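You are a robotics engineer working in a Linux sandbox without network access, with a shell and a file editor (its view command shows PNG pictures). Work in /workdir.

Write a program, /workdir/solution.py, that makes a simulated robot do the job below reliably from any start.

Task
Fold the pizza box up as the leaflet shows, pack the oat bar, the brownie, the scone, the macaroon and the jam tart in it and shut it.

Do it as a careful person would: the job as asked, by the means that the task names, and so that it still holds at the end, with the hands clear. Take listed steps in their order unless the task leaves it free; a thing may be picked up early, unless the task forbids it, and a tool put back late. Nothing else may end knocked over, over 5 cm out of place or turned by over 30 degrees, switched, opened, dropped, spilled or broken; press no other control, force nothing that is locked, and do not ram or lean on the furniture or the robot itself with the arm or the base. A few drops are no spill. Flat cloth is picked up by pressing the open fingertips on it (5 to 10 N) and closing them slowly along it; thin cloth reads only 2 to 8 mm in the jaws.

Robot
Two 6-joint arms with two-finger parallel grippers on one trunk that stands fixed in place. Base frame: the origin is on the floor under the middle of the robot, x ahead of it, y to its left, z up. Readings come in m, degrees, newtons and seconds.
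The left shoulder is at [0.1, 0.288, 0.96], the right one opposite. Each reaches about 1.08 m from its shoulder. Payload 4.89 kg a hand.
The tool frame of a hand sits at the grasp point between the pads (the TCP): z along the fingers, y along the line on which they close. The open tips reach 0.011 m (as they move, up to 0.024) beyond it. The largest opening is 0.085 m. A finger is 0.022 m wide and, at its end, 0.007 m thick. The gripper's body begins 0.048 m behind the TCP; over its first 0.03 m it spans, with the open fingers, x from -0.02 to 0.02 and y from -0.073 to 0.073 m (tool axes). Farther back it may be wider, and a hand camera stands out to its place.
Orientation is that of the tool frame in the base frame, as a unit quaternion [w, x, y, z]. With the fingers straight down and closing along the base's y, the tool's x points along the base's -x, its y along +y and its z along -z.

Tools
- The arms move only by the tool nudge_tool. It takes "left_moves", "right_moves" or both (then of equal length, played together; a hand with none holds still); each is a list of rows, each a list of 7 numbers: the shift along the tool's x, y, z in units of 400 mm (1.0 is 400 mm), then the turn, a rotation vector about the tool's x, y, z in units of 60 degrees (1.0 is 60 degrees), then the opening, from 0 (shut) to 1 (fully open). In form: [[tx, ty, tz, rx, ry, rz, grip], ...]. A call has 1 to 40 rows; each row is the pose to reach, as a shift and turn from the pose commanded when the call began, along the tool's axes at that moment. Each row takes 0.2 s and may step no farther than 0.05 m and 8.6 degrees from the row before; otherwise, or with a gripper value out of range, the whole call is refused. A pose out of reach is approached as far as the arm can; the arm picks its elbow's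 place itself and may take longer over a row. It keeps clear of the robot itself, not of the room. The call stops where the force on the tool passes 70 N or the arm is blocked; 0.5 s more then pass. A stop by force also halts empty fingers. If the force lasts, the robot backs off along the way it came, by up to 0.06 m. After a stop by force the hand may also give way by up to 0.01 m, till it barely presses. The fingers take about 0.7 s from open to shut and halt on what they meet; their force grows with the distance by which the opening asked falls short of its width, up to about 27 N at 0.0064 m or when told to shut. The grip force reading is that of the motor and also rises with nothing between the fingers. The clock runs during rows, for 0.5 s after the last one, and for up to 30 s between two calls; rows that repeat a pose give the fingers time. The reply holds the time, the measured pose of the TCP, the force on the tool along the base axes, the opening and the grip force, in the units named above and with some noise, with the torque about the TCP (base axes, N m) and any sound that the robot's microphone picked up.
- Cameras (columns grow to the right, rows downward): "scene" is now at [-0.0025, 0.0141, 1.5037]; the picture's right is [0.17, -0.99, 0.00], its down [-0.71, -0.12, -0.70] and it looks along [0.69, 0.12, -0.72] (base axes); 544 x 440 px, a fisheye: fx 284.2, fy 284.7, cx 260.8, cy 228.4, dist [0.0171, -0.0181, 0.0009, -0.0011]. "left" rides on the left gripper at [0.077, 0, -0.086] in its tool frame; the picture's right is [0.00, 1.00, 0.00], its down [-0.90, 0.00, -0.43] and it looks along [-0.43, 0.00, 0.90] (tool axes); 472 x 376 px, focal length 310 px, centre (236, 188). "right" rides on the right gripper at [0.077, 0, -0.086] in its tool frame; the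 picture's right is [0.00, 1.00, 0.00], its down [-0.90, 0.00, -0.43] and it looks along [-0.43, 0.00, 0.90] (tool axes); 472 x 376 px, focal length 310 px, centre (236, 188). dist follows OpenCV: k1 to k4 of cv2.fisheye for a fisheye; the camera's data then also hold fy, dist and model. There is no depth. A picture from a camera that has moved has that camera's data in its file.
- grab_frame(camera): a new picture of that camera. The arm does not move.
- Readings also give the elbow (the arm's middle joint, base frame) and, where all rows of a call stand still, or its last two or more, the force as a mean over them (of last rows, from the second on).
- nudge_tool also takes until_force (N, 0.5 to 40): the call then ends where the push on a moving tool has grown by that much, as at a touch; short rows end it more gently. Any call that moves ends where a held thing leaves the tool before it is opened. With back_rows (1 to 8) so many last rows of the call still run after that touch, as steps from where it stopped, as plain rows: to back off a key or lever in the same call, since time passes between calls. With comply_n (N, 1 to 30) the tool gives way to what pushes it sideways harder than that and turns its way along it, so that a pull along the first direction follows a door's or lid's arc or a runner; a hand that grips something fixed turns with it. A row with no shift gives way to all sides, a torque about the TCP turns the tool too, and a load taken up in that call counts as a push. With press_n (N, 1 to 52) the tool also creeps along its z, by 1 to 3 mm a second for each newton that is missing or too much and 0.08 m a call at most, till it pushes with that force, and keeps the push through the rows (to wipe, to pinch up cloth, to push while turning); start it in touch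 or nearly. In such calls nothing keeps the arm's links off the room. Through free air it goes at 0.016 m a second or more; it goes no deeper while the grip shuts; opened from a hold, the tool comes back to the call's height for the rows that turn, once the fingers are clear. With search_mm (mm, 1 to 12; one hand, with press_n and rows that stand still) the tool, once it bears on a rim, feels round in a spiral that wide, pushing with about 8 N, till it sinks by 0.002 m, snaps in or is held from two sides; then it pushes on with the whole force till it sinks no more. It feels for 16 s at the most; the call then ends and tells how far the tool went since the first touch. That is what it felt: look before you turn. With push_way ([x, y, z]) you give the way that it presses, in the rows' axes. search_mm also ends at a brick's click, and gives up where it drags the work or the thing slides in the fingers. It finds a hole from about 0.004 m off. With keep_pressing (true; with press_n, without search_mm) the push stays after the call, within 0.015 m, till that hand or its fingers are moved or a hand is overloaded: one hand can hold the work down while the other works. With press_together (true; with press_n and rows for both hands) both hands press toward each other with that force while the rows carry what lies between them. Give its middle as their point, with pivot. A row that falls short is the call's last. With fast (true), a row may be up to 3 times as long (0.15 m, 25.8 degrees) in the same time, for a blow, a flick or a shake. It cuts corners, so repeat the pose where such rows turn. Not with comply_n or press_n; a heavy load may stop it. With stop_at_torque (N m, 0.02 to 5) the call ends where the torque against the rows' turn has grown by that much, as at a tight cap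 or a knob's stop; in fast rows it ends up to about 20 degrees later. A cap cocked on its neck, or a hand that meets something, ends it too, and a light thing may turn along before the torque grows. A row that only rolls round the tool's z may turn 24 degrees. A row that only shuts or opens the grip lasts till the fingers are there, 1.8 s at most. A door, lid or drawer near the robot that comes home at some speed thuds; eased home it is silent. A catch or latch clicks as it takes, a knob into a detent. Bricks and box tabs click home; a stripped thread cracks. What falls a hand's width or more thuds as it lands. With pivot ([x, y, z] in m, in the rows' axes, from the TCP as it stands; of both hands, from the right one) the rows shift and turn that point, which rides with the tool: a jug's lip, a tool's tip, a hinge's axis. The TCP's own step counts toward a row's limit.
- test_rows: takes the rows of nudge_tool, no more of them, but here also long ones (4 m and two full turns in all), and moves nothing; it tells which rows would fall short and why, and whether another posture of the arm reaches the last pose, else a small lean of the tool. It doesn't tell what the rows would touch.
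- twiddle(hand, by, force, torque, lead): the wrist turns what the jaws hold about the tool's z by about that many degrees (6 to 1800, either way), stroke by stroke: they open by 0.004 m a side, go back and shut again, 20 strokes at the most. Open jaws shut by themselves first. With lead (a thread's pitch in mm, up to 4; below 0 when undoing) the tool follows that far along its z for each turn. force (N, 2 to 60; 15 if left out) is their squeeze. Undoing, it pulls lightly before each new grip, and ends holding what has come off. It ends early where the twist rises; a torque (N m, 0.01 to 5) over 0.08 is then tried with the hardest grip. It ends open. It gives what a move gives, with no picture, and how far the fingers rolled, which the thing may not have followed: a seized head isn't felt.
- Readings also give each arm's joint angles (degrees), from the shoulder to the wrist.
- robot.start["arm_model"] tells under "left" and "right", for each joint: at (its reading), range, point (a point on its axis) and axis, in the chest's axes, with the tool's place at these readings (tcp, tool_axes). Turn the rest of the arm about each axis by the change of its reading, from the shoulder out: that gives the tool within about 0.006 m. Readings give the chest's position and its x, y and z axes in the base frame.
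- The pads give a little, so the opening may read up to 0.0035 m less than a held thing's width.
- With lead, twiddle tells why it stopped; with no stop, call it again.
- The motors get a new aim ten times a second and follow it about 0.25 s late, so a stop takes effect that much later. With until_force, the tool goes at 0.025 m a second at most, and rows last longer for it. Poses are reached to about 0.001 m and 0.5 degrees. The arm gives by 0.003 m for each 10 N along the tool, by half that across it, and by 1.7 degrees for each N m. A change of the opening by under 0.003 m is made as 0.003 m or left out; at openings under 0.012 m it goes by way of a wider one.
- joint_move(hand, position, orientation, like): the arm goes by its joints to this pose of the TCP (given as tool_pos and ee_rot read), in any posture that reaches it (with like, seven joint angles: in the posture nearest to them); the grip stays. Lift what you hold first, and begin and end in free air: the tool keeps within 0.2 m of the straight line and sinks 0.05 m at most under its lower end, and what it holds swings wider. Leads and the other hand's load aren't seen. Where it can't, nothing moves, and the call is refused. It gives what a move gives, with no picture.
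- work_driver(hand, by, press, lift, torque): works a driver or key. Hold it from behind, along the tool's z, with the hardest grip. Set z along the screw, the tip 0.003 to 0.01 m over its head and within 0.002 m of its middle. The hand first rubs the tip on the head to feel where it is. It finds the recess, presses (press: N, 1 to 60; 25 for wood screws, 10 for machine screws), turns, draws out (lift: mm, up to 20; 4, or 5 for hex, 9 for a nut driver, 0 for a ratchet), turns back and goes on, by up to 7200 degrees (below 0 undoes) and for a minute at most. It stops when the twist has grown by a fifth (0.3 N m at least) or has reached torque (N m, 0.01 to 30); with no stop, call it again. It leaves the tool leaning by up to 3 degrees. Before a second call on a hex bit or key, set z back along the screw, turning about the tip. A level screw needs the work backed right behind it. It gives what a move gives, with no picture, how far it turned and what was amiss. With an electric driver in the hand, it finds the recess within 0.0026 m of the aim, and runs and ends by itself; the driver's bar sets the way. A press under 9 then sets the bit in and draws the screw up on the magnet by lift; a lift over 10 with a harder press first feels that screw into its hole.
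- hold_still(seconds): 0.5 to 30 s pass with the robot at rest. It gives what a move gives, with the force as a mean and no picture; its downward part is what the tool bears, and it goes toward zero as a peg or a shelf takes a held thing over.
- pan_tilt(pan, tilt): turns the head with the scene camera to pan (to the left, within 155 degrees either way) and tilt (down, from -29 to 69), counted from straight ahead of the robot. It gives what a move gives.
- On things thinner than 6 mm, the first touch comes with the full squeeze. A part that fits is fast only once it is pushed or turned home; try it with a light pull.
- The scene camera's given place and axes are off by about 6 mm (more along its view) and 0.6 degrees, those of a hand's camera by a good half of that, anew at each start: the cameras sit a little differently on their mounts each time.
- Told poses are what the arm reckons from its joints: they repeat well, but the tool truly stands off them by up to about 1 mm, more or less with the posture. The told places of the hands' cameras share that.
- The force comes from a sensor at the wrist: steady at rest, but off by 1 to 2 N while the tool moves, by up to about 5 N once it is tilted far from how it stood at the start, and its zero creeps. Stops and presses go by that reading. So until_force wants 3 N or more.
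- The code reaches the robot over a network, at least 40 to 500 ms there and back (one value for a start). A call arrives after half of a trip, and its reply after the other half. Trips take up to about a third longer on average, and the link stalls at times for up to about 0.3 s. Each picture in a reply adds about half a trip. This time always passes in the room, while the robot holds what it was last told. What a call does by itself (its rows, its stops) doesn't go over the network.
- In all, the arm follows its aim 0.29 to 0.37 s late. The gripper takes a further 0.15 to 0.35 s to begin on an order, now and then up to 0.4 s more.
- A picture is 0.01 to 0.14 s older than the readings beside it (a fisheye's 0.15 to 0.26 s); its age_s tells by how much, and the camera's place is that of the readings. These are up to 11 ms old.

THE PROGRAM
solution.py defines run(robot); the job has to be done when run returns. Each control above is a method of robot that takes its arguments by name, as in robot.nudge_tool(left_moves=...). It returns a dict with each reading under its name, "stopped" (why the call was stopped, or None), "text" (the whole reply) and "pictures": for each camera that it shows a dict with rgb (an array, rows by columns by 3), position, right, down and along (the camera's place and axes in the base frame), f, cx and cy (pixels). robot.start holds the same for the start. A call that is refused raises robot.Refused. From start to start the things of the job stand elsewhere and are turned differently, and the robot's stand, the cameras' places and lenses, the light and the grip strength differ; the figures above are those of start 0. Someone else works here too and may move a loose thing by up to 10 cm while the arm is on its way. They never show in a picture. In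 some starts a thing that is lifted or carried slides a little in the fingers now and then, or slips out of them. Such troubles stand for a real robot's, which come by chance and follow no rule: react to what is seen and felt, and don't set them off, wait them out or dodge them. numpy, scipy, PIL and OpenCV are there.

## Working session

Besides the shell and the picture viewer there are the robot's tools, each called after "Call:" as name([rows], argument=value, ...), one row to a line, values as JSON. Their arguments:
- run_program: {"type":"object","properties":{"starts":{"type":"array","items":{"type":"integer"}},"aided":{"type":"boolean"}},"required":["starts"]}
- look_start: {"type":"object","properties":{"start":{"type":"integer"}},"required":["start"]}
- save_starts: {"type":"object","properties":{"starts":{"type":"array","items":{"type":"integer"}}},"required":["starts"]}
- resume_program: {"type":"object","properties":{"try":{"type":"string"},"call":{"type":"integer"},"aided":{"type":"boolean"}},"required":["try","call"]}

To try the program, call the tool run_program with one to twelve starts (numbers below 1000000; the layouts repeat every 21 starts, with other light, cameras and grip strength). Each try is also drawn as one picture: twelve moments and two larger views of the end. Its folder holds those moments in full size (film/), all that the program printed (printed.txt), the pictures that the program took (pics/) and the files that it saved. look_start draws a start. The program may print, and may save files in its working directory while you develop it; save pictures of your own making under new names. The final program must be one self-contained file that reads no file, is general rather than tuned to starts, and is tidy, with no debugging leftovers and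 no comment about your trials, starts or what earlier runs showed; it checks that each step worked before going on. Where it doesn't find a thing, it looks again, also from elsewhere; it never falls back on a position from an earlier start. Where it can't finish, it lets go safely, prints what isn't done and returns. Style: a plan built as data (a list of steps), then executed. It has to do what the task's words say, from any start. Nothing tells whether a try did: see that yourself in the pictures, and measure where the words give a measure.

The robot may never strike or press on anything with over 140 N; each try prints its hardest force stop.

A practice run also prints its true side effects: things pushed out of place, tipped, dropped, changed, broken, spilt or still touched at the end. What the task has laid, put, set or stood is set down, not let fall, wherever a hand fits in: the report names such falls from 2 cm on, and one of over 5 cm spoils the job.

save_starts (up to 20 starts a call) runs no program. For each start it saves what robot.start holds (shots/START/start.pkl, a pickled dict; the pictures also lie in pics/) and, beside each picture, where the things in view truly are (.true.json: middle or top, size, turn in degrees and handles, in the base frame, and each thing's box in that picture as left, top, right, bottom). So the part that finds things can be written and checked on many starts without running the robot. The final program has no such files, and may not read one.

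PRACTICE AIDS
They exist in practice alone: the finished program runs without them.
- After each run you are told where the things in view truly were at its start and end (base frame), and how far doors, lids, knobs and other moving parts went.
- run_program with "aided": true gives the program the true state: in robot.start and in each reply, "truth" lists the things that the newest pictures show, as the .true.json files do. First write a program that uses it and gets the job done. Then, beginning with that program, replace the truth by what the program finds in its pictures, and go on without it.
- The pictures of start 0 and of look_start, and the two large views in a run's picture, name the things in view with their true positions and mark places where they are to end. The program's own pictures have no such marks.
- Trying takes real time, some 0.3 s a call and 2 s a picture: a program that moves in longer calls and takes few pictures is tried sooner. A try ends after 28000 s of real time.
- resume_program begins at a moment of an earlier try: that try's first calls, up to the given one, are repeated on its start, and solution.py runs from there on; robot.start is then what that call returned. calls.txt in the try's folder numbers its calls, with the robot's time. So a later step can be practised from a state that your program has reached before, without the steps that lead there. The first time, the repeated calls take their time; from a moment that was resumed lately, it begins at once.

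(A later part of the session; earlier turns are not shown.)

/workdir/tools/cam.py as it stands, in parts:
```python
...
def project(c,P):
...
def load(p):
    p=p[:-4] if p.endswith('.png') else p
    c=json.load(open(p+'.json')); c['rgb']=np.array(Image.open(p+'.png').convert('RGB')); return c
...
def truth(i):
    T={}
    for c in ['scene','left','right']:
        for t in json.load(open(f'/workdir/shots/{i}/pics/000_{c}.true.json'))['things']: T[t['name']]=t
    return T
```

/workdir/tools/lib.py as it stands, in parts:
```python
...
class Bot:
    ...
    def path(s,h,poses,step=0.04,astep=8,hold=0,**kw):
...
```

```bash
cd /workdir; ls; ls runs; cat tools/lib.py; cat tools/e1.py
```

```text
pics
runs
shots
solution.py
start0
tools
view
002_start1
004_start10
005_start18
006_start10
007_start10
008_start10
009_start10
010_start10
011_start10
012_start10
013_start10
014_start10
015_start10
016_start10
017_start10
018_start10
019_start10
020_start10
021_start10
022_start10
023_start10
024_start10
025_start10
import numpy as np, math
from scipy.spatial.transform import Rotation as Rot
def q2R(q): return Rot.from_quat([q[1],q[2],q[3],q[0]]).as_matrix()
def unit(v): v=np.array(v,float); return v/np.linalg.norm(v)
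def rot(axis,deg): return Rot.from_rotvec(unit(axis)*math.radians(deg)).as_matrix()
X,Y,Z=np.eye(3)
def aim(z,x):
    z=unit(z); x=np.array(x,float); x=unit(x-z*(x@z)); return np.stack([x,np.cross(z,x),z],1)
def lean(toward,deg,x):
    a=math.radians(deg); return aim(-Z*math.cos(a)-unit(toward)*math.sin(a),x)
def tipz(g): return 0.024-0.013*g**2.6
def tip_pts(g,side=0):
    w=0.0425*g; t=tipz(g)
    P=[[x,s*y,t] for x in(-0.011,0.011) for s in((-1,1) if side==0 else (side,)) for y in (w,w+0.007)]
    return np.array(P)
def support(R,d,g=0,side=0):
    return float(np.max(tip_pts(g,side)@R.T@np.array(d,float)))
class Bot:
    def __init__(s,robot):
        s.r=robot; s.last=robot.start; s.cmd={}; s.grip={}
        for h in('left','right'):
            s.sync(h); s.grip[h]=min(1,s.last[h+'_gripper_width']/0.085)
            if s.grip[h]<0.02: s.grip[h]=0
    def pos(s,h): return np.array(s.last[h+'_tool_pos'])
    def force(s,h): return np.array(s.last[h+'_force'])
    def sync(s,h): s.cmd[h]=(s.pos(h),q2R(s.last[h+'_ee_rot']))
    def check(s,h):
        e=s.pos(h)-s.cmd[h][0]; a=np.degrees(Rot.from_matrix(s.cmd[h][1].T@q2R(s.last[h+'_ee_rot'])).magnitude())
        if np.linalg.norm(e)>0.0012 or a>0.7: print('  resync',h,e.round(4),round(a,1)); s.sync(h)
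    def go(s,h,p,R=None,g=None,**kw): return s.path(h,[(p,R,g)],**kw)
    def path(s,h,poses,step=0.04,astep=8,hold=0,**kw):
        pp,RR=s.cmd[h]; gg=s.grip[h]; seq=[]
        for q in poses:
            q=tuple(q)+(None,None); p=pp if q[0] is None else np.array(q[0],float); R=RR if q[1] is None else q[1]; g=gg if q[2] is None else q[2]
            rv=Rot.from_matrix(RR.T@R).as_rotvec()
            n=max(1,math.ceil(np.linalg.norm(p-pp)/step-1e-6),math.ceil(np.degrees(np.linalg.norm(rv))/astep-1e-6))
            for k in range(1,n+1): seq.append((pp+(p-pp)*k/n,RR@Rot.from_rotvec(rv*k/n).as_matrix(),g))
            pp,RR,gg=p,R,g
        seq+=[seq[-1]]*hold
        i=0
        while i<len(seq):
            p0,R0=s.cmd[h]; part=seq[i:i+40]; i+=40
            rows=[[float(v) for v in list(R0.T@(p-p0)/0.4)+list(np.degrees(Rot.from_matrix(R0.T@R).as_rotvec())/60)+[g]] for p,R,g in part]
            s.last=s.r.nudge_tool(**{h+'_moves':rows},**kw)
            s.cmd[h]=part[-1][:2]; s.grip[h]=part[-1][2]
            if 'out of reach' in s.last['text']: print('!! OUT OF REACH',h,part[-1][0].round(3))
            if s.last['stopped'] and 'left the tool' in s.last['stopped']:
                s.sync(h); return s.path(h,poses[-1:],step=step,astep=astep,hold=hold,**kw)
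            if s.last['stopped']:
                if 'until_force' not in kw: print('!! STOP',h,s.last['stopped'])
                s.cmd[h]=(s.pos(h),s.cmd[h][1] if 'until_force' in kw else q2R(s.last[h+'_ee_rot'])); break
        return s.last
    def say(s,tag=''):
        r=s.last
        ex=[l for l in r['text'].split('\n') if not l.startswith(('t:','left_','right_','chest','head','left joints','right joints'))]
        print(tag,'t',r['t'],'L',r['left_tool_pos'],r['left_force'],'R',r['right_tool_pos'],r['right_force'],[e[:90] for e in ex] or '')
    def truth(s,cam='scene',tag=''):
        r=s.r.grab_frame(camera=cam); T={t['name']:t for t in r.get('truth',[])}
        print('  TRUTH',tag,{k[10:]:v['now'] for k,v in T.items() if 'now' in v and abs(v['now'])>0.4},[(v['centre'],v['yaw'],v['tilt']) for k,v in T.items() if k=='pizza box'])
        return T
class Box:
    def __init__(s,c,psi): s.set(c,psi)
    def set(s,c,psi):
        s.c=np.array([c[0],c[1],0.74]); s.psi=psi; s.R=rot(Z,psi); s.X,s.Y=s.R[:,0],s.R[:,1]
    def __call__(s,x,y,z=0): return s.c+s.R@[x,y,z]
    def fit(s,T):
        M={'pizza box':('centre',0,0),'pizza box right side':('pivot',-0.0915,0),'pizza box left side':('pivot',0.0915,0),'pizza box front wall':('pivot',0,0.0965),'pizza box back wall':('pivot',0,-0.0965)}
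        if abs(T.get('pizza box back wall',{}).get('now',9))<3: M['pizza box lid']=('pivot',0,-0.147)
        A=np.array([v[1:] for k,v in M.items() if k in T]); B=np.array([T[k][v[0]][:2] for k,v in M.items() if k in T])
        if len(A)<2:
            if 'pizza box' in T: s.set(T['pizza box']['centre'],T['pizza box']['yaw']-180)
            return
        a,b=A-A.mean(0),B-B.mean(0); psi=math.degrees(math.atan2((a[:,0]*b[:,1]-a[:,1]*b[:,0]).sum(),(a*b).sum()))
        s.set(B.mean(0)-rot(Z,psi)[:2,:2]@A.mean(0),psi); print('  box',s.c.round(4),round(psi,1))
HALF=0.0015
def press(b,h,at,R,g,n,top=0.743,keep=True):
    p=np.array([at[0],at[1],top])-R@[0,0,tipz(g)]; p[2]=top+support(R,-Z,g)
    b.path(h,[(p+[0,0,0.08],R,g)]); b.check(h); b.go(h,p+[0,0,0.003],R)
    b.go(h,None,hold=7,press_n=n,push_way=[float(v) for v in R.T@-Z],**({'keep_pressing':True} if keep else {}))
    print('  press',h,b.force(h),'defl',(b.pos(h)-p).round(4),'w',b.last[h+'_gripper_width'])
def unpress(b,h,up=0.09):
    p=b.cmd[h][0]; b.path(h,[(p+[0,0,0.035],)],step=0.012); b.check(h); b.go(h,p+[0,0,up])
def edge_lift(b,h,H,u,L,R,force,upto,g=0):
    """H: point on the crease at table level, u: outward"""
    face=support(R,-u,g); low=support(R,-Z,g); mid=R@[0,0,tipz(g)]; side=np.cross(Z,u); o=-side*(mid@side)+u*face+Z*low
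    E=H+u*L
    b.path(h,[(E+o+u*0.008+Z*0.08,R,g)]); b.check(h); b.go(h,E+o+u*0.008+Z*0.003,R)
    b.go(h,E+o+u*0.008-Z*0.004,until_force=4,step=0.001)
    dz=b.pos(h)[2]-(E+o)[2]; o=o+Z*(dz+0.0004)
    b.go(h,E+o+u*0.008,hold=1); f0=b.force(h)
    b.go(h,E+o-u*0.008,until_force=4,step=0.001); p=b.pos(h)
    r0=(p-o-H)@u; r=r0-force*0.00036
    for k in range(3):
        b.go(h,H+o+u*r,step=0.002,hold=2); f=(b.force(h)-f0)@u
        if f>force*0.9: break
        r-=(force-f)*0.0005
    re=(b.pos(h)-o-H)@u; print('  edge dz',round(dz,4),'r0',round(r0,4),'re',round(re,4),'r',round(r,4),'f',round(f,1))
    H2=H+u*(re-L); sq=re-r
    arc=lambda a,k=0: H2+o+(L-sq+k)*(u*math.cos(math.radians(a))+Z*math.sin(math.radians(a)))
    b.path(h,[(arc(a),) for a in np.linspace(0,upto,int(upto/3)+1)[1:]],hold=1); print('  lifted',(b.force(h)-f0).round(1),'angle',round(math.degrees(math.atan2((b.pos(h)-o-H2)[2],(b.pos(h)-o-H2)@u)),1))
    return H2,o,arc,sq
def fold_push(b,h,H,u,L,R,a0,a1,g=0,lap=0.010,back=60):
    face=support(R,-u,g); low=support(R,-Z,g); mid=R@[0,0,tipz(g)]; side=np.cross(Z,u); o=-side*(mid@side)+u*face+Z*low
    def at(a):
        c,s=math.cos(math.radians(a)),math.sin(math.radians(a)); d=u*c+Z*s; m=-u*s+Z*c; P=H+Z*HALF-HALF*m+o
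        if a<90: P=P+L*d-Z*lap; P[2]=max(P[2],o[2]+H[2]+0.002); return P
        return P+(L-lap)*d
    b.path(h,[(at(a0)+u*0.012+Z*0.002,R,g),(at(a0),)],step=0.02)
    b.path(h,[(at(a),) for a in np.linspace(a0,a1,int((a1-a0)/5)+1)],hold=2); print('  pushed',b.force(h),(b.pos(h)-at(a1)).round(4))
    return at
def dm(u,w,a):
    c,s=math.cos(math.radians(a)),math.sin(math.radians(a)); return u*c+w*s,-u*s+w*c
def ear_path(B,sx,sy,R,side,r=0.034,z=0.036):
    up,inw=dm(B.X*sx,Z,side); H=B(sx*0.0915,sy*0.0925,HALF)+up*z; u=B.Y*sy
    P=np.vstack([tip_pts(0),[[x,y,0.012] for x in(-0.011,0.011) for y in(-0.007,0.007)],[[x,y,0.012] for x in(-0.008,0.008) for y in(-0.0155,0.0155)]])@R.T; t=R@[0,0,0.024]; P=P-t
    def at(a):
        d,m=dm(u,inw,a); return H+r*d-(HALF+np.max(P@m))*m-t
    return at
def ear(b,h,B,sx,sy,R,side,a1=150,back=50,a0=0):
    at=ear_path(B,sx,sy,R,side); out=B.X*sx
    b.path(h,[(at(a0)+out*0.012+Z*0.06,R,0)]); b.check(h)
    b.path(h,[(at(a0)+out*0.012,R)]+[(at(a),) for a in np.linspace(a0,a1,18)],step=0.02,hold=1); f=b.force(h)
    b.path(h,[(at(a),) for a in np.linspace(a1,back,10)]+[(at(back)+Z*0.05,)]); print('  ear',sx,sy,f,b.force(h))

def wall_path(B,R,x=0.0,lap=0.010):
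    u=B.Y; H=B(x,0.0965,HALF); P=tip_pts(0)@R.T; t=R@[0,0,0.024]; P=P-t
    def at(al,be):
        d1,_=dm(u,Z,al); d2,_=dm(u,Z,al+be/2); d3,m=dm(u,Z,al+be); K=H+0.05*d1+0.006*d2; g=al+be
        if g<90:
            E=K+0.048*d3-HALF*m; E[2]=max(E[2]-lap,0.7415); return E+u*np.max(P@-u)-t
        E=K+(0.048-lap)*d3-HALF*m; k=np.clip((g-160)/40,0,1)
        p=E+u*((1-k)*np.max(P@-u)-k*np.max(P@u))
        return p-m*(np.max(P@m)+(p-E)@m)-t
    return at
def side_set(b,h,B,s,y,R,a0,a1,z=0.04):
    """push the side from angle a0 to a1 (either way) with the finger tip at height z"""
    u=B.X*s; w=u if a1<a0 else -u; t=R@[0,0,0.024]; off=np.max((tip_pts(0)@R.T-t)@w)+HALF
    def at(a): return B(s*0.0915,y,z)+u*((z if (a1<a0)==(a<90) else 0.05)-HALF)/math.tan(math.radians(a))-w*off-t
    b.path(h,[(at(a0)-w*0.008+Z*0.025,R),(at(a0)-w*0.008,)],step=0.025); b.path(h,[(at(a1),)],step=0.005,hold=1); f=b.force(h)
    b.path(h,[(at(a1)-w*0.008,),(at(a1)-w*0.008+Z*0.04,)],step=0.02); print('  set',f)
def run(robot):
    b=Bot(robot); B=Box([0.699,-0.001],2.3); b.grip['right']=0.5; b.grip['left']=0
    R=aim(-Z,-B.X); h='left'
    b.go(h,b.pos(h)+Z*0.08)
    for s in (-1,1):
        b.path(h,[(B(s*0.135,0.05,0.13),R)]); b.check(h)
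        at=fold_push(b,h,B(s*0.0915,0.05),s*B.X,0.049,R,65,166)
        b.path(h,[(at(a),) for a in range(160,79,-8)]+[(at(78)+Z*0.03,)]); b.truth(tag='rel')
        side_set(b,h,B,s,0.05,R,90,75); b.truth(tag='opened')
        ear(b,h,B,s,1,R,75,140,a0=-38); b.truth(tag='ear')
        side_set(b,h,B,s,0.05,R,62,93); B.fit(b.truth(tag='erect')); b.say()
        b.go(h,b.pos(h)+Z*0.05)
    R=aim(-Z,B.Y); at=wall_path(B,R)
    b.path(h,[(B(0,0.225,0.12),R)]); b.check(h)
    b.path(h,[(at(0,20)+B.Y*0.01,R),(at(0,20),)],step=0.02)
    for seg in ([(3,22),(7,24),(12,26),(20,28),(30,30)]+[(40,30),(50,30),(60,30),(70,30)],[(80,30),(90,30),(90,40)],[(90,50),(90,60),(90,70),(90,80)],[(90,90),(90,100),(90,110)],[(90,120),(90,130),(90,140)]):
        b.path(h,[(at(*s),) for s in seg],step=0.005,hold=1); print(seg[-1],b.force(h),b.force('right')); b.truth('left')
        if np.linalg.norm(b.force(h))>30: break
```

```bash
cd /workdir; cat tools/kin.py; cat runs/025_start10/printed.txt | cut -c1-260
```

```text
BASE={'left':np.array([0.06,0.42,0.96]),'right':np.array([0.06,-0.42,0.96])}
SIDE={'left':-1.0,'right':1.0}
def ik(h,p,R):
    """joint angles (deg, 6) and the points shoulder, elbow, wrist1, wrist2, wrist3; None if out of reach"""
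    s=SIDE[h]; z=R[:,2]; W=p-0.242*z; d=W-BASE[h]; rho=math.hypot(d[0],d[1])
    if rho<0.2: return None
    a=math.atan2(d[1],d[0])-s*math.asin(0.134/rho); f=np.array([math.cos(a),math.sin(a),0]); n=np.array([-f[1],f[0],0])
    e=np.cross(z,n); sn=np.linalg.norm(e)
    if sn<0.2: return None
    e/=sn; W2=W-0.1*e; W1=W2-s*0.127*n; r=W1-BASE[h]; x,y=r@f,r[2]; D=math.hypot(x,y)
    c=(D*D-0.425**2-0.392**2)/(2*0.425*0.392)
    if abs(c)>=1: return None
    el=math.acos(c); sh=math.atan2(x,y)-math.atan2(0.392*math.sin(el),0.425+0.392*c)
    t=math.atan2(-e[2],e@f); q=np.degrees([s*a,sh,el,sh+el-t,math.acos(np.clip(-s*(z@n)*-1,-1,1)),s*math.atan2(-R[:,0]@np.cross(-z,e)*-1,-R[:,0]@e)])
    up=0.425*(math.sin(sh)*f+math.cos(sh)*Z)
    return q,np.array([BASE[h]+s*0.138*n,BASE[h]+s*0.138*n+up,BASE[h]+s*0.007*n+up,W1,W2,W])
def hand_balls(g):
    w=0.0425*g; t=tipz(g); B=[(0,0,-0.068,0.028),(0.077,0,-0.086,0.021),(0.052,0,-0.1,0.013),(-0.042,0,-0.088,0.025)]
    B+=[(0,0,z,0.041) for z in(-0.115,-0.15,-0.185,-0.22)]
    for s in(-1,1):
        k=np.array([0,s*(w+0.017),t-0.051]); c=np.array([0,s*(0.055+0.007*g),-0.064-0.024*g])
        B+=[(x,s*(w+0.0035),t-0.004,0.005) for x in(-0.007,0.007)]+[(0,s*(w+0.005),t-0.016,0.011),(0,s*(w+0.008),t-0.033,0.012),(*k,0.018),(*(k+c)/2+[0,s*0.004,0],0.016),(*c,0.014),(0,s*0.022,-0.083,0.026)]
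    return np.array(B)
def balls(h,p,R,g):
    k=ik(h,p,R)
    if k is None: return None
    B=hand_balls(g); B[:,:3]=p+B[:,:3]@R.T; P=k[1]; out=[B]
    for i,j,n,r in((0,1,7,0.06),(1,2,2,0.062),(2,3,9,0.045),(3,4,4,0.045),(4,5,3,0.045)):
        out.append(np.c_[np.linspace(P[i],P[j],n),np.full(n,r)])
    out.append([[*(P[5]-0.02*R[:,2]),0.043],[*(P[4]+0.2*(P[4]-P[5])),0.043]])
    return np.vstack(out)
def gap(A,B): return float(np.min(np.linalg.norm(A[:,None,:3]-B[None,:,:3],axis=2)-A[:,None,3]-B[None,:,3]))
def box_gap(A,c,R,half):
    d=np.abs((A[:,:3]-c)@R)-half
    return float(np.min(np.linalg.norm(np.maximum(d,0),axis=1)+np.minimum(d.max(1),0)-A[:,3]))
PANELS={'base':(None,(0,-0.0965),(0,1),0.193,0.0915),
 'right side':('base',(-0.0915,0),(-1,0),0.049,0.0925),'left side':('base',(0.0915,0),(1,0),0.049,0.0925),
 'right front ear':('right side',(-0.116,0.0925),(0,1),0.056,0.0235),'left front ear':('left side',(0.116,0.0925),(0,1),0.056,0.0235),
 'right back ear':('right side',(-0.116,-0.0925),(0,-1),0.056,0.0235),'left back ear':('left side',(0.116,-0.0925),(0,-1),0.056,0.0235),
 'front wall':('base',(0,0.0965),(0,1),0.05,0.0915),'wall top':('front wall',(0,0.1465),(0,1),0.006,0.09),'inner wall':('wall top',(0,0.1525),(0,1),0.048,0.089),
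 'back wall':('base',(0,-0.0965),(0,-1),0.0505,0.0915),'lid':('back wall',(0,-0.147),(0,-1),0.183,0.087),
 'right lid wing':('lid',(-0.087,-0.24),(-1,0),0.04,0.088),'left lid wing':('lid',(0.087,-0.24),(1,0),0.04,0.088),'lid flap':('lid',(0,-0.33),(0,-1),0.042,0.08)}
def frames(B,ang):
    T={}; out={}
    for k,(par,H,u,L,hw) in PANELS.items():
        H=np.array([*H,HALF]); u=np.array([*u,0.]); R0,t0=T[par] if par else (B.R,B.c)
        Rk=rot(np.cross(u,Z),ang.get(k,0)); T[k]=(R0@Rk,t0+R0@(H-Rk@H)); R,t=T[k]
        out[k]=(t+R@(H+u*L/2),R@np.stack([u,np.cross(Z,u),Z],1),np.array([L/2,hw,HALF]))
    return out
def carton_gap(A,B,ang,skip=()):
    return min((round(box_gap(A,*v),4),k) for k,v in frames(B,ang).items() if k not in skip and v[0][2]>0.7425)
  pushed [-8.3  2.8 13.3] [-0.002   0.      0.0064]
  TRUTH rel {'right side': 84.8, 'right front ear': -31.3, 'left side': 75.4, 'right back ear': -31.3, 'wall top': 1.9, 'inner wall': 18.5} [([0.699, -0.001, 0.741], -178.0, 0)]
  set [10.3 -1.3 -0.2]
  TRUTH opened {'right side': 80.9, 'left side': 75.4, 'right front ear': -31.3, 'right back ear': -31.1, 'wall top': 1.9, 'inner wall': 18.5} [([0.699, 0.0, 0.741], -178.0, 0)]
  ear -1 1 [-0.1  0.2 -0.5] [ 0.4  0.2 -0.7]
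  TRUTH ear {'right front ear': 15.8, 'right side': 80.9, 'left side': 75.4, 'inner wall': 18.5, 'wall top': 1.9, 'right back ear': -31.0} [([0.699, 0.0, 0.741], -178.0, 0)]
  set [-0.3  0.7 -0.1]
  TRUTH erect {'right side': 84.9, 'left side': 75.4, 'right front ear': 15.9, 'right back ear': -31.0, 'wall top': 1.9, 'inner wall': 18.5} [([0.699, 0.0, 0.741], -178.0, 0)]
  box [ 6.994e-01 -2.000e-04  7.400e-01] 2.6
 t 262.0 L [0.5864, 0.0449, 0.8441] [0.3, 0.4, -0.9] R [0.6998, -0.0202, 0.7644] [-4.0, -5.2, 39.1] 
  pushed [ 6.2  2.  16.3] [ 0.0032 -0.0002  0.0103]
  TRUTH rel {'left side': 83.1, 'right side': 84.9, 'left front ear': -18.8, 'right back ear': -31.0, 'right front ear': 15.9, 'wall top': 1.9, 'inner wall': 18.5} [([0.699, 0.0, 0.741], -177.0, 0)]
  set [-1.9 -0.4  0. ]
  TRUTH opened {'left side': 76.1, 'right side': 84.9, 'left front ear': -18.7, 'right back ear': -31.0, 'right front ear': 15.9, 'wall top': 1.9, 'inner wall': 18.5} [([0.699, 0.0, 0.741], -177.0, 0)]
  resync left [-0.0007 -0.0014  0.0002] 0.3
  ear 1 1 [ 0.1  0.5 -0.5] [ 0.4  0.3 -0.8]
  TRUTH ear {'left front ear': 20.4, 'right side': 84.9, 'left side': 75.9, 'inner wall': 18.5, 'wall top': 1.9, 'right back ear': -31.0, 'right front ear': 15.9} [([0.7, 0.0, 0.741], -177.0, 0)]
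  set [ 2.   0.6 -0.3]
  TRUTH erect {'left side': 83.3, 'right side': 84.9, 'left front ear': 20.5, 'right back ear': -31.0, 'right front ear': 15.9, 'wall top': 1.9, 'inner wall': 18.5} [([0.7, 0.0, 0.741], -177.0, 0)]
  box [6.996e-01 3.000e-04 7.400e-01] 2.6
 t 299.6 L [0.8073, 0.0555, 0.8443] [-0.2, 0.2, -0.6] R [0.6996, -0.0196, 0.7642] [-4.3, -2.8, 37.9] 
(70, 30) [-0.2  0.5 -0.6] [-3.8 -2.5 38.3]
  TRUTH  {'right side': 80.9, 'left side': 83.2, 'wall top': 2.3, 'inner wall': 18.7, 'left front ear': 20.6, 'right front ear': 16.5, 'right back ear': -31.0} [([0.7, 0.001, 0.741], -177.0, 0)]
(90, 40) [ 0.2  0.3 -0.3] [-3.7 -2.4 38.2]
  TRUTH  {'right side': 80.9, 'left side': 83.2, 'left front ear': 20.6, 'right front ear': 16.5, 'wall top': 2.3, 'inner wall': 18.7, 'right back ear': -31.0} [([0.7, 0.001, 0.741], -177.0, 0)]
(90, 80) [ 0.1  0.2 -0.3] [-3.4 -2.6 37.8]
  TRUTH  {'right side': 80.9, 'left side': 83.2, 'left front ear': 20.6, 'right front ear': 16.5, 'wall top': 2.3, 'inner wall': 18.7, 'right back ear': -31.0} [([0.7, 0.001, 0.741], -177.0, 0)]
(90, 110) [-0.1  0.4 -0.1] [-0.8  7.6 27. ]
  TRUTH  {'front wall': 0.5, 'right side': 81.1, 'left side': 83.2, 'left front ear': 20.6, 'right front ear': 16.5, 'inner wall': 18.7, 'right back ear': -31.0} [([0.699, -0.005, 0.741], -177.0, 0)]
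(90, 140) [-0.7 -4.3 10.5] [-0.8 10.1 17.4]
  TRUTH  {'front wall': 0.5, 'right side': 81.1, 'left side': 83.2, 'left front ear': 20.6, 'right front ear': 16.5, 'inner wall': 18.6, 'right back ear': -31.0} [([0.699, -0.005, 0.741], -177.0, 0)]
```

```bash
cd /workdir; ls runs/025_start10 runs/025_start10/film runs/025_start10/pics | head -80; tail -75 runs/025_start10/calls.txt | cut -c1-200
```

```text
runs/025_start10:
calls.txt
film
film.png
pics
printed.txt
solution.py

runs/025_start10/film:
00_225s.png
01_238s.png
02_242s.png
03_246s.png
04_256s.png
05_262s.png
06_276s.png
07_282s.png
08_293s.png
09_300s.png
10_317s.png
11_326s.png

runs/025_start10/pics:
152_right.json
152_right.png
159_scene.json
159_scene.png
163_scene.json
163_scene.png
167_scene.json
167_scene.png
171_scene.json
171_scene.png
178_scene.json
178_scene.png
182_scene.json
182_scene.png
186_scene.json
186_scene.png
190_scene.json
190_scene.png
195_left.json
195_left.png
198_left.json
198_left.png
200_left.json
200_left.png
202_left.json
202_left.png
204_left.json
204_left.png
94 174.2 s nudge_tool
95 177.6 s nudge_tool
96 180.7 s nudge_tool
97 181.9 s nudge_tool
98 184.2 s nudge_tool
99 186.9 s nudge_tool
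100 192.0 s nudge_tool
101 194.8 s nudge_tool
102 195.0 s grab_frame
103 196.8 s nudge_tool
104 202.0 s nudge_tool
105 204.7 s nudge_tool
106 204.9 s grab_frame
107 205.2 s grab_frame
108 208.4 s nudge_tool
109 209.4 s nudge_tool
110 210.5 s nudge_tool
111 212.4 s nudge_tool
112 213.6 s nudge_tool
113 216.2 s nudge_tool
114 218.0 s nudge_tool
115 222.6 s nudge_tool
116 222.7 s grab_frame
117 224.4 s nudge_tool
118 224.5 s grab_frame
119 224.8 s grab_frame
120 226.8 s nudge_tool
121 231.1 s nudge_tool
122 232.8 s nudge_tool
123 238.2 s nudge_tool
124 241.4 s nudge_tool
125 241.5 s grab_frame
126 243.0 s nudge_tool
127 244.7 s nudge_tool
128 246.1 s nudge_tool
129 246.3 s grab_frame
130 247.7 s nudge_tool
131 252.9 s nudge_tool
132 256.1 s nudge_tool
133 256.2 s grab_frame
134 258.1 s nudge_tool
135 260.6 s nudge_tool
136 262.0 s nudge_tool
137 262.1 s grab_frame
138 263.4 s nudge_tool
139 265.6 s nudge_tool
140 267.5 s nudge_tool
141 272.9 s nudge_tool
142 276.1 s nudge_tool
143 276.2 s grab_frame
144 278.5 s nudge_tool
145 280.3 s nudge_tool
146 281.6 s nudge_tool
147 281.8 s grab_frame
148 284.1 s nudge_tool
149 289.6 s nudge_tool
150 292.8 s nudge_tool
151 293.0 s grab_frame
152 295.7 s nudge_tool
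153 298.2 s nudge_tool
154 299.6 s nudge_tool
155 299.8 s grab_frame
156 301.0 s nudge_tool
157 304.2 s nudge_tool
158 306.1 s nudge_tool
159 313.3 s nudge_tool
160 313.5 s grab_frame
161 316.5 s nudge_tool
162 316.7 s grab_frame
163 319.4 s nudge_tool
164 319.5 s grab_frame
165 322.8 s nudge_tool
166 322.9 s grab_frame
167 325.2 s nudge_tool
168 325.3 s grab_frame
```

View /workdir/runs/025_start10/film.png

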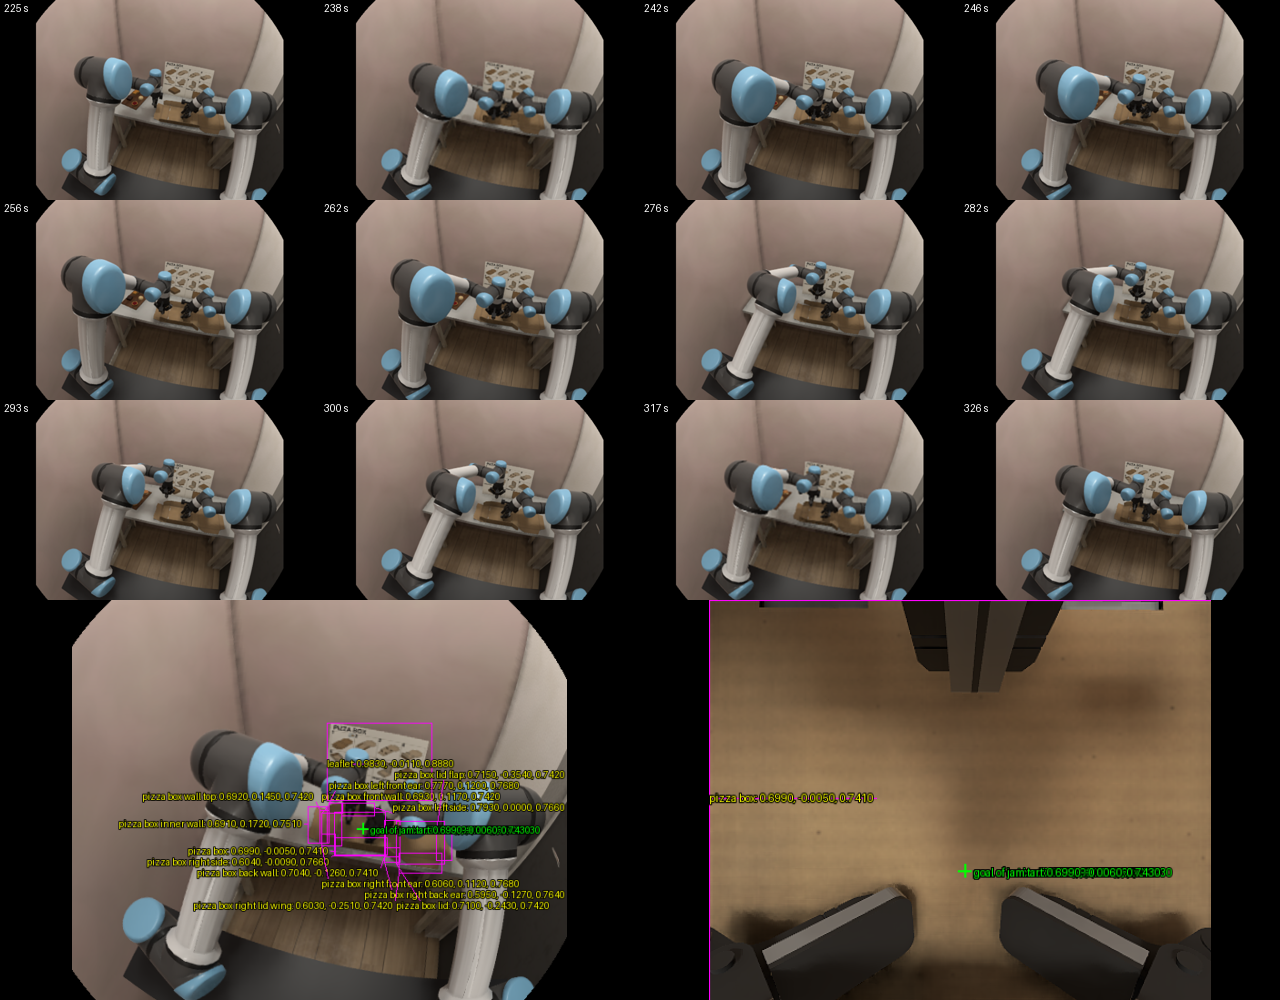

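```bash
cd /workdir; ls runs/004_start10/pics view; cat tools/cam.py; cat tools/mont.py
```

```text
runs/004_start10/pics:
000_left.json
000_left.png
000_right.json
000_right.png
000_scene.json
000_scene.png
002_right.json
002_right.png
005_right.json
005_right.png
007_right.json
007_right.png
010_right.json
010_right.png
012_right.json
012_right.png
016_right.json
016_right.png
018_right.json
018_right.png
021_right.json
021_right.png
023_right.json
023_right.png

view:
a.png
b.png
c.png
import numpy as np, cv2, json, pickle
from PIL import Image
def project(c,P):
    P=np.asarray(P,float); d=P-np.asarray(c['position'])
    x=d@np.asarray(c['right']);y=d@np.asarray(c['down']);z=d@np.asarray(c['along'])
    if c.get('model')=='fisheye':
        r=np.hypot(x,y)+1e-12; th=np.arctan2(r,z); k=c['dist']; t2=th*th
        td=th*(1+t2*(k[0]+t2*(k[1]+t2*(k[2]+t2*k[3]))))
        return np.stack([c['cx']+c['f']*td*x/r,c['cy']+c['fy']*td*y/r],-1)
    z=np.maximum(z,1e-6)
    return np.stack([c['cx']+c['f']*x/z,c['cy']+c['f']*y/z],-1)
def load(p):
    p=p[:-4] if p.endswith('.png') else p
    c=json.load(open(p+'.json')); c['rgb']=np.array(Image.open(p+'.png').convert('RGB')); return c
def ortho(c,x0,x1,y0,y1,res,z=0.74):
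    xs=np.arange(x1,x0,-res);ys=np.arange(y1,y0,-res)
    X,Y=np.meshgrid(xs,ys,indexing='ij'); uv=project(c,np.stack([X,Y,np.full_like(X,z)],-1)).astype(np.float32)
    return cv2.remap(c['rgb'],uv[...,0],uv[...,1],cv2.INTER_CUBIC)
def truth(i):
    T={}
    for c in ['scene','left','right']:
        for t in json.load(open(f'/workdir/shots/{i}/pics/000_{c}.true.json'))['things']: T[t['name']]=t
    return T
import sys
from PIL import Image, ImageDraw
def mont(files,out,cols=3,scale=1.0,flip=False):
    ims=[]
    for f in files:
        im=Image.open(f).convert('RGB')
        if flip and 'scene' not in f and 'film' not in f: im=im.rotate(180)
        im=im.resize((int(im.width*scale),int(im.height*scale)),Image.LANCZOS)
        ImageDraw.Draw(im).text((3,3),f.split('/')[-1][:-4],fill=(255,255,0))
        ims.append(im)
    w=max(i.width for i in ims);h=max(i.height for i in ims)
    W=Image.new('RGB',(w*cols,h*((len(ims)+cols-1)//cols)))
    for k,im in enumerate(ims): W.paste(im,(w*(k%cols),h*(k//cols)))
    W.save(out)
if __name__=='__main__':
    mont(sys.argv[5:],sys.argv[1],int(sys.argv[2]),float(sys.argv[3]),sys.argv[4]=='1')
```

View /workdir/runs/023_start10/pics/218_left.png

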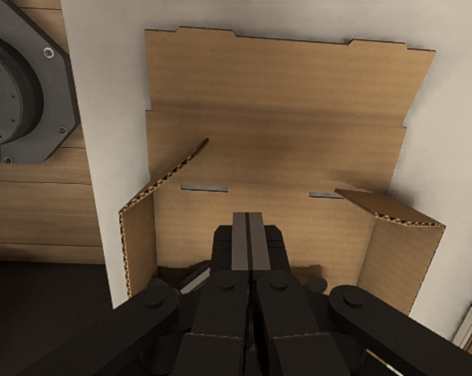

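```bash
cd /workdir; python3 tools/mont.py view/a.png 3 0.9 0 runs/004_start10/pics/0{02,05,07,10,12,16,18,21,23}_right.png
```

```text
(no output)
```

View /workdir/view/a.png

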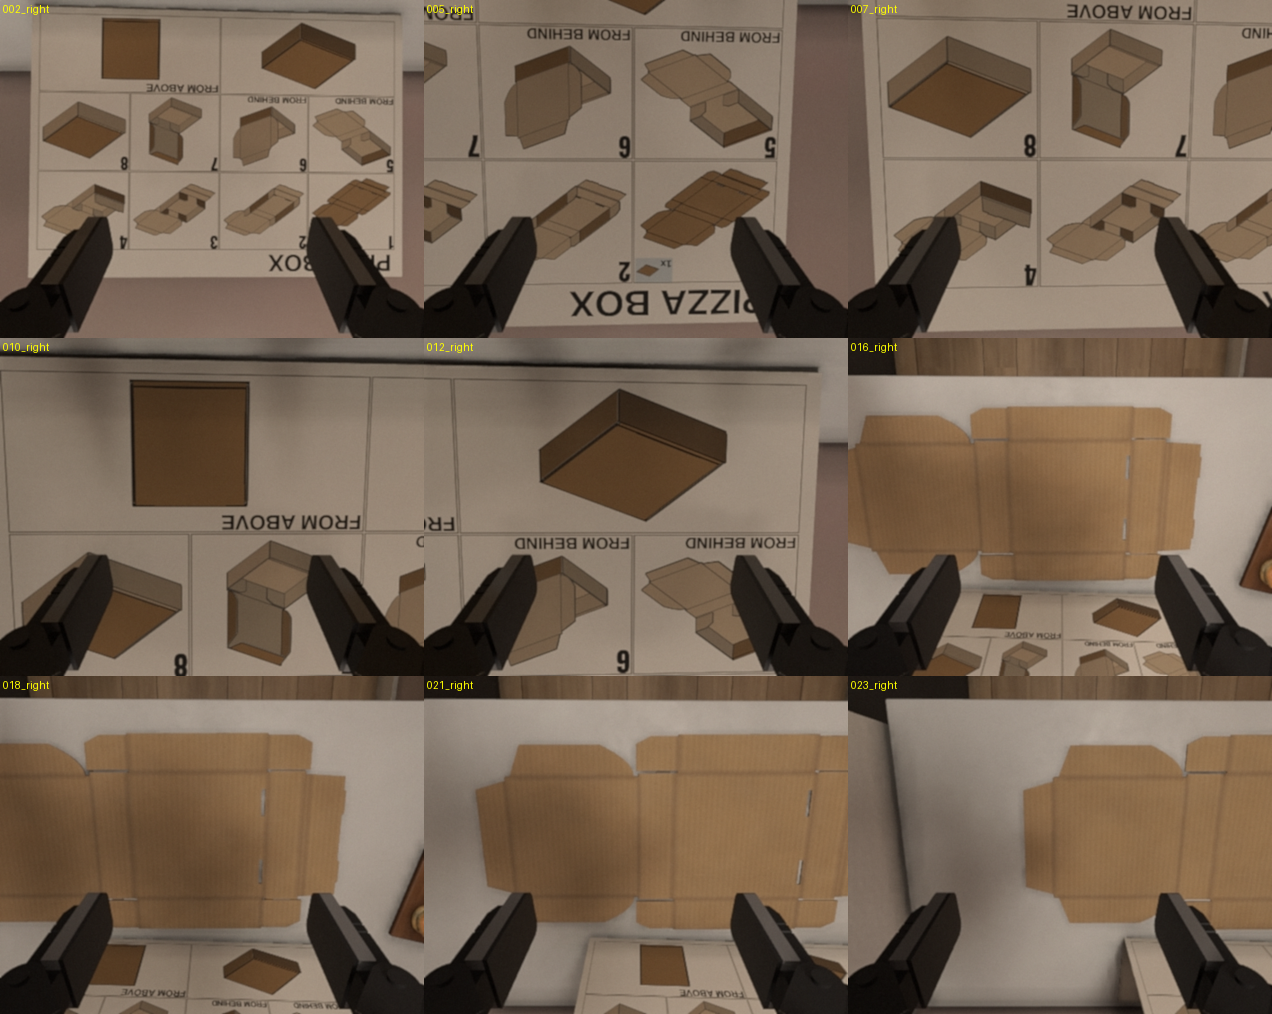

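```bash
cd /workdir; cat > tools/ortho1.py <<'E'
import sys; sys.path.insert(0,'tools')
from cam import *
T=truth(10); b=T['pizza box']; print(b)
c0=np.array(b['centre'][:2]); import math
pv={k:np.array(v['pivot'][:2]) for k,v in T.items() if 'pivot' in v}
d=pv['pizza box front wall']-pv['pizza box lid flap']; psi=math.atan2(-d[0],d[1]); print(math.degrees(psi))
Xb=np.array([math.cos(psi),math.sin(psi)]);Yb=np.array([-Xb[1],Xb[0]])
ims=[]
for f,y0,y1 in (('018',-0.16,0.22),('021',-0.39,-0.01)):
    c=load(f'runs/004_start10/pics/{f}_right.png'); res=0.0003
    xs=np.arange(-0.15,0.0,res); ys=np.arange(y0,y1,res)
    A,Bq=np.meshgrid(xs,ys,indexing='ij'); P=c0+A[...,None]*Xb+Bq[...,None]*Yb
    uv=project(c,np.concatenate([P,np.full_like(A,0.743)[...,None]],-1)).astype(np.float32)
    im=cv2.remap(c['rgb'],uv[...,0],uv[...,1],cv2.INTER_CUBIC)
    for x in np.arange(-0.15,0,0.01):
        for y in np.arange(y0,y1,0.01):
            p=(int((y-y0)/res),int((x+0.15)/res)); cv2.circle(im,p,1,(0,0,255),-1)
            if abs(x+0.01)<1e-6: cv2.putText(im,'%d'%round(y*100),(p[0]-8,p[1]),0,0.35,(255,255,255))
        cv2.putText(im,'%d'%round(x*100),(0,int((x+0.15)/res)+4),0,0.35,(255,255,255))
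    ims.append(im[:,:1266])
Image.fromarray(np.vstack(ims)).save('view/a.png')
E
python3 tools/ortho1.py
```

```text
{'name': 'pizza box', 'centre': [0.763, 0.003, 0.741], 'size': [0.183, 0.193, 0.003], 'yaw': -180.0, 'tilt': 0, 'foot_top_z': [0.74, 0.743], 'box': [232, 187, 364, 285]}Traceback (most recent call last):
  File "/workdir/tools/ortho1.py", line 6, in <module>
    d=pv['pizza box front wall']-pv['pizza box lid flap']; psi=math.atan2(-d[0],d[1]); print(math.degrees(psi))
                                 ~~^^^^^^^^^^^^^^^^^^^^^^
KeyError: 'pizza box lid flap'
```

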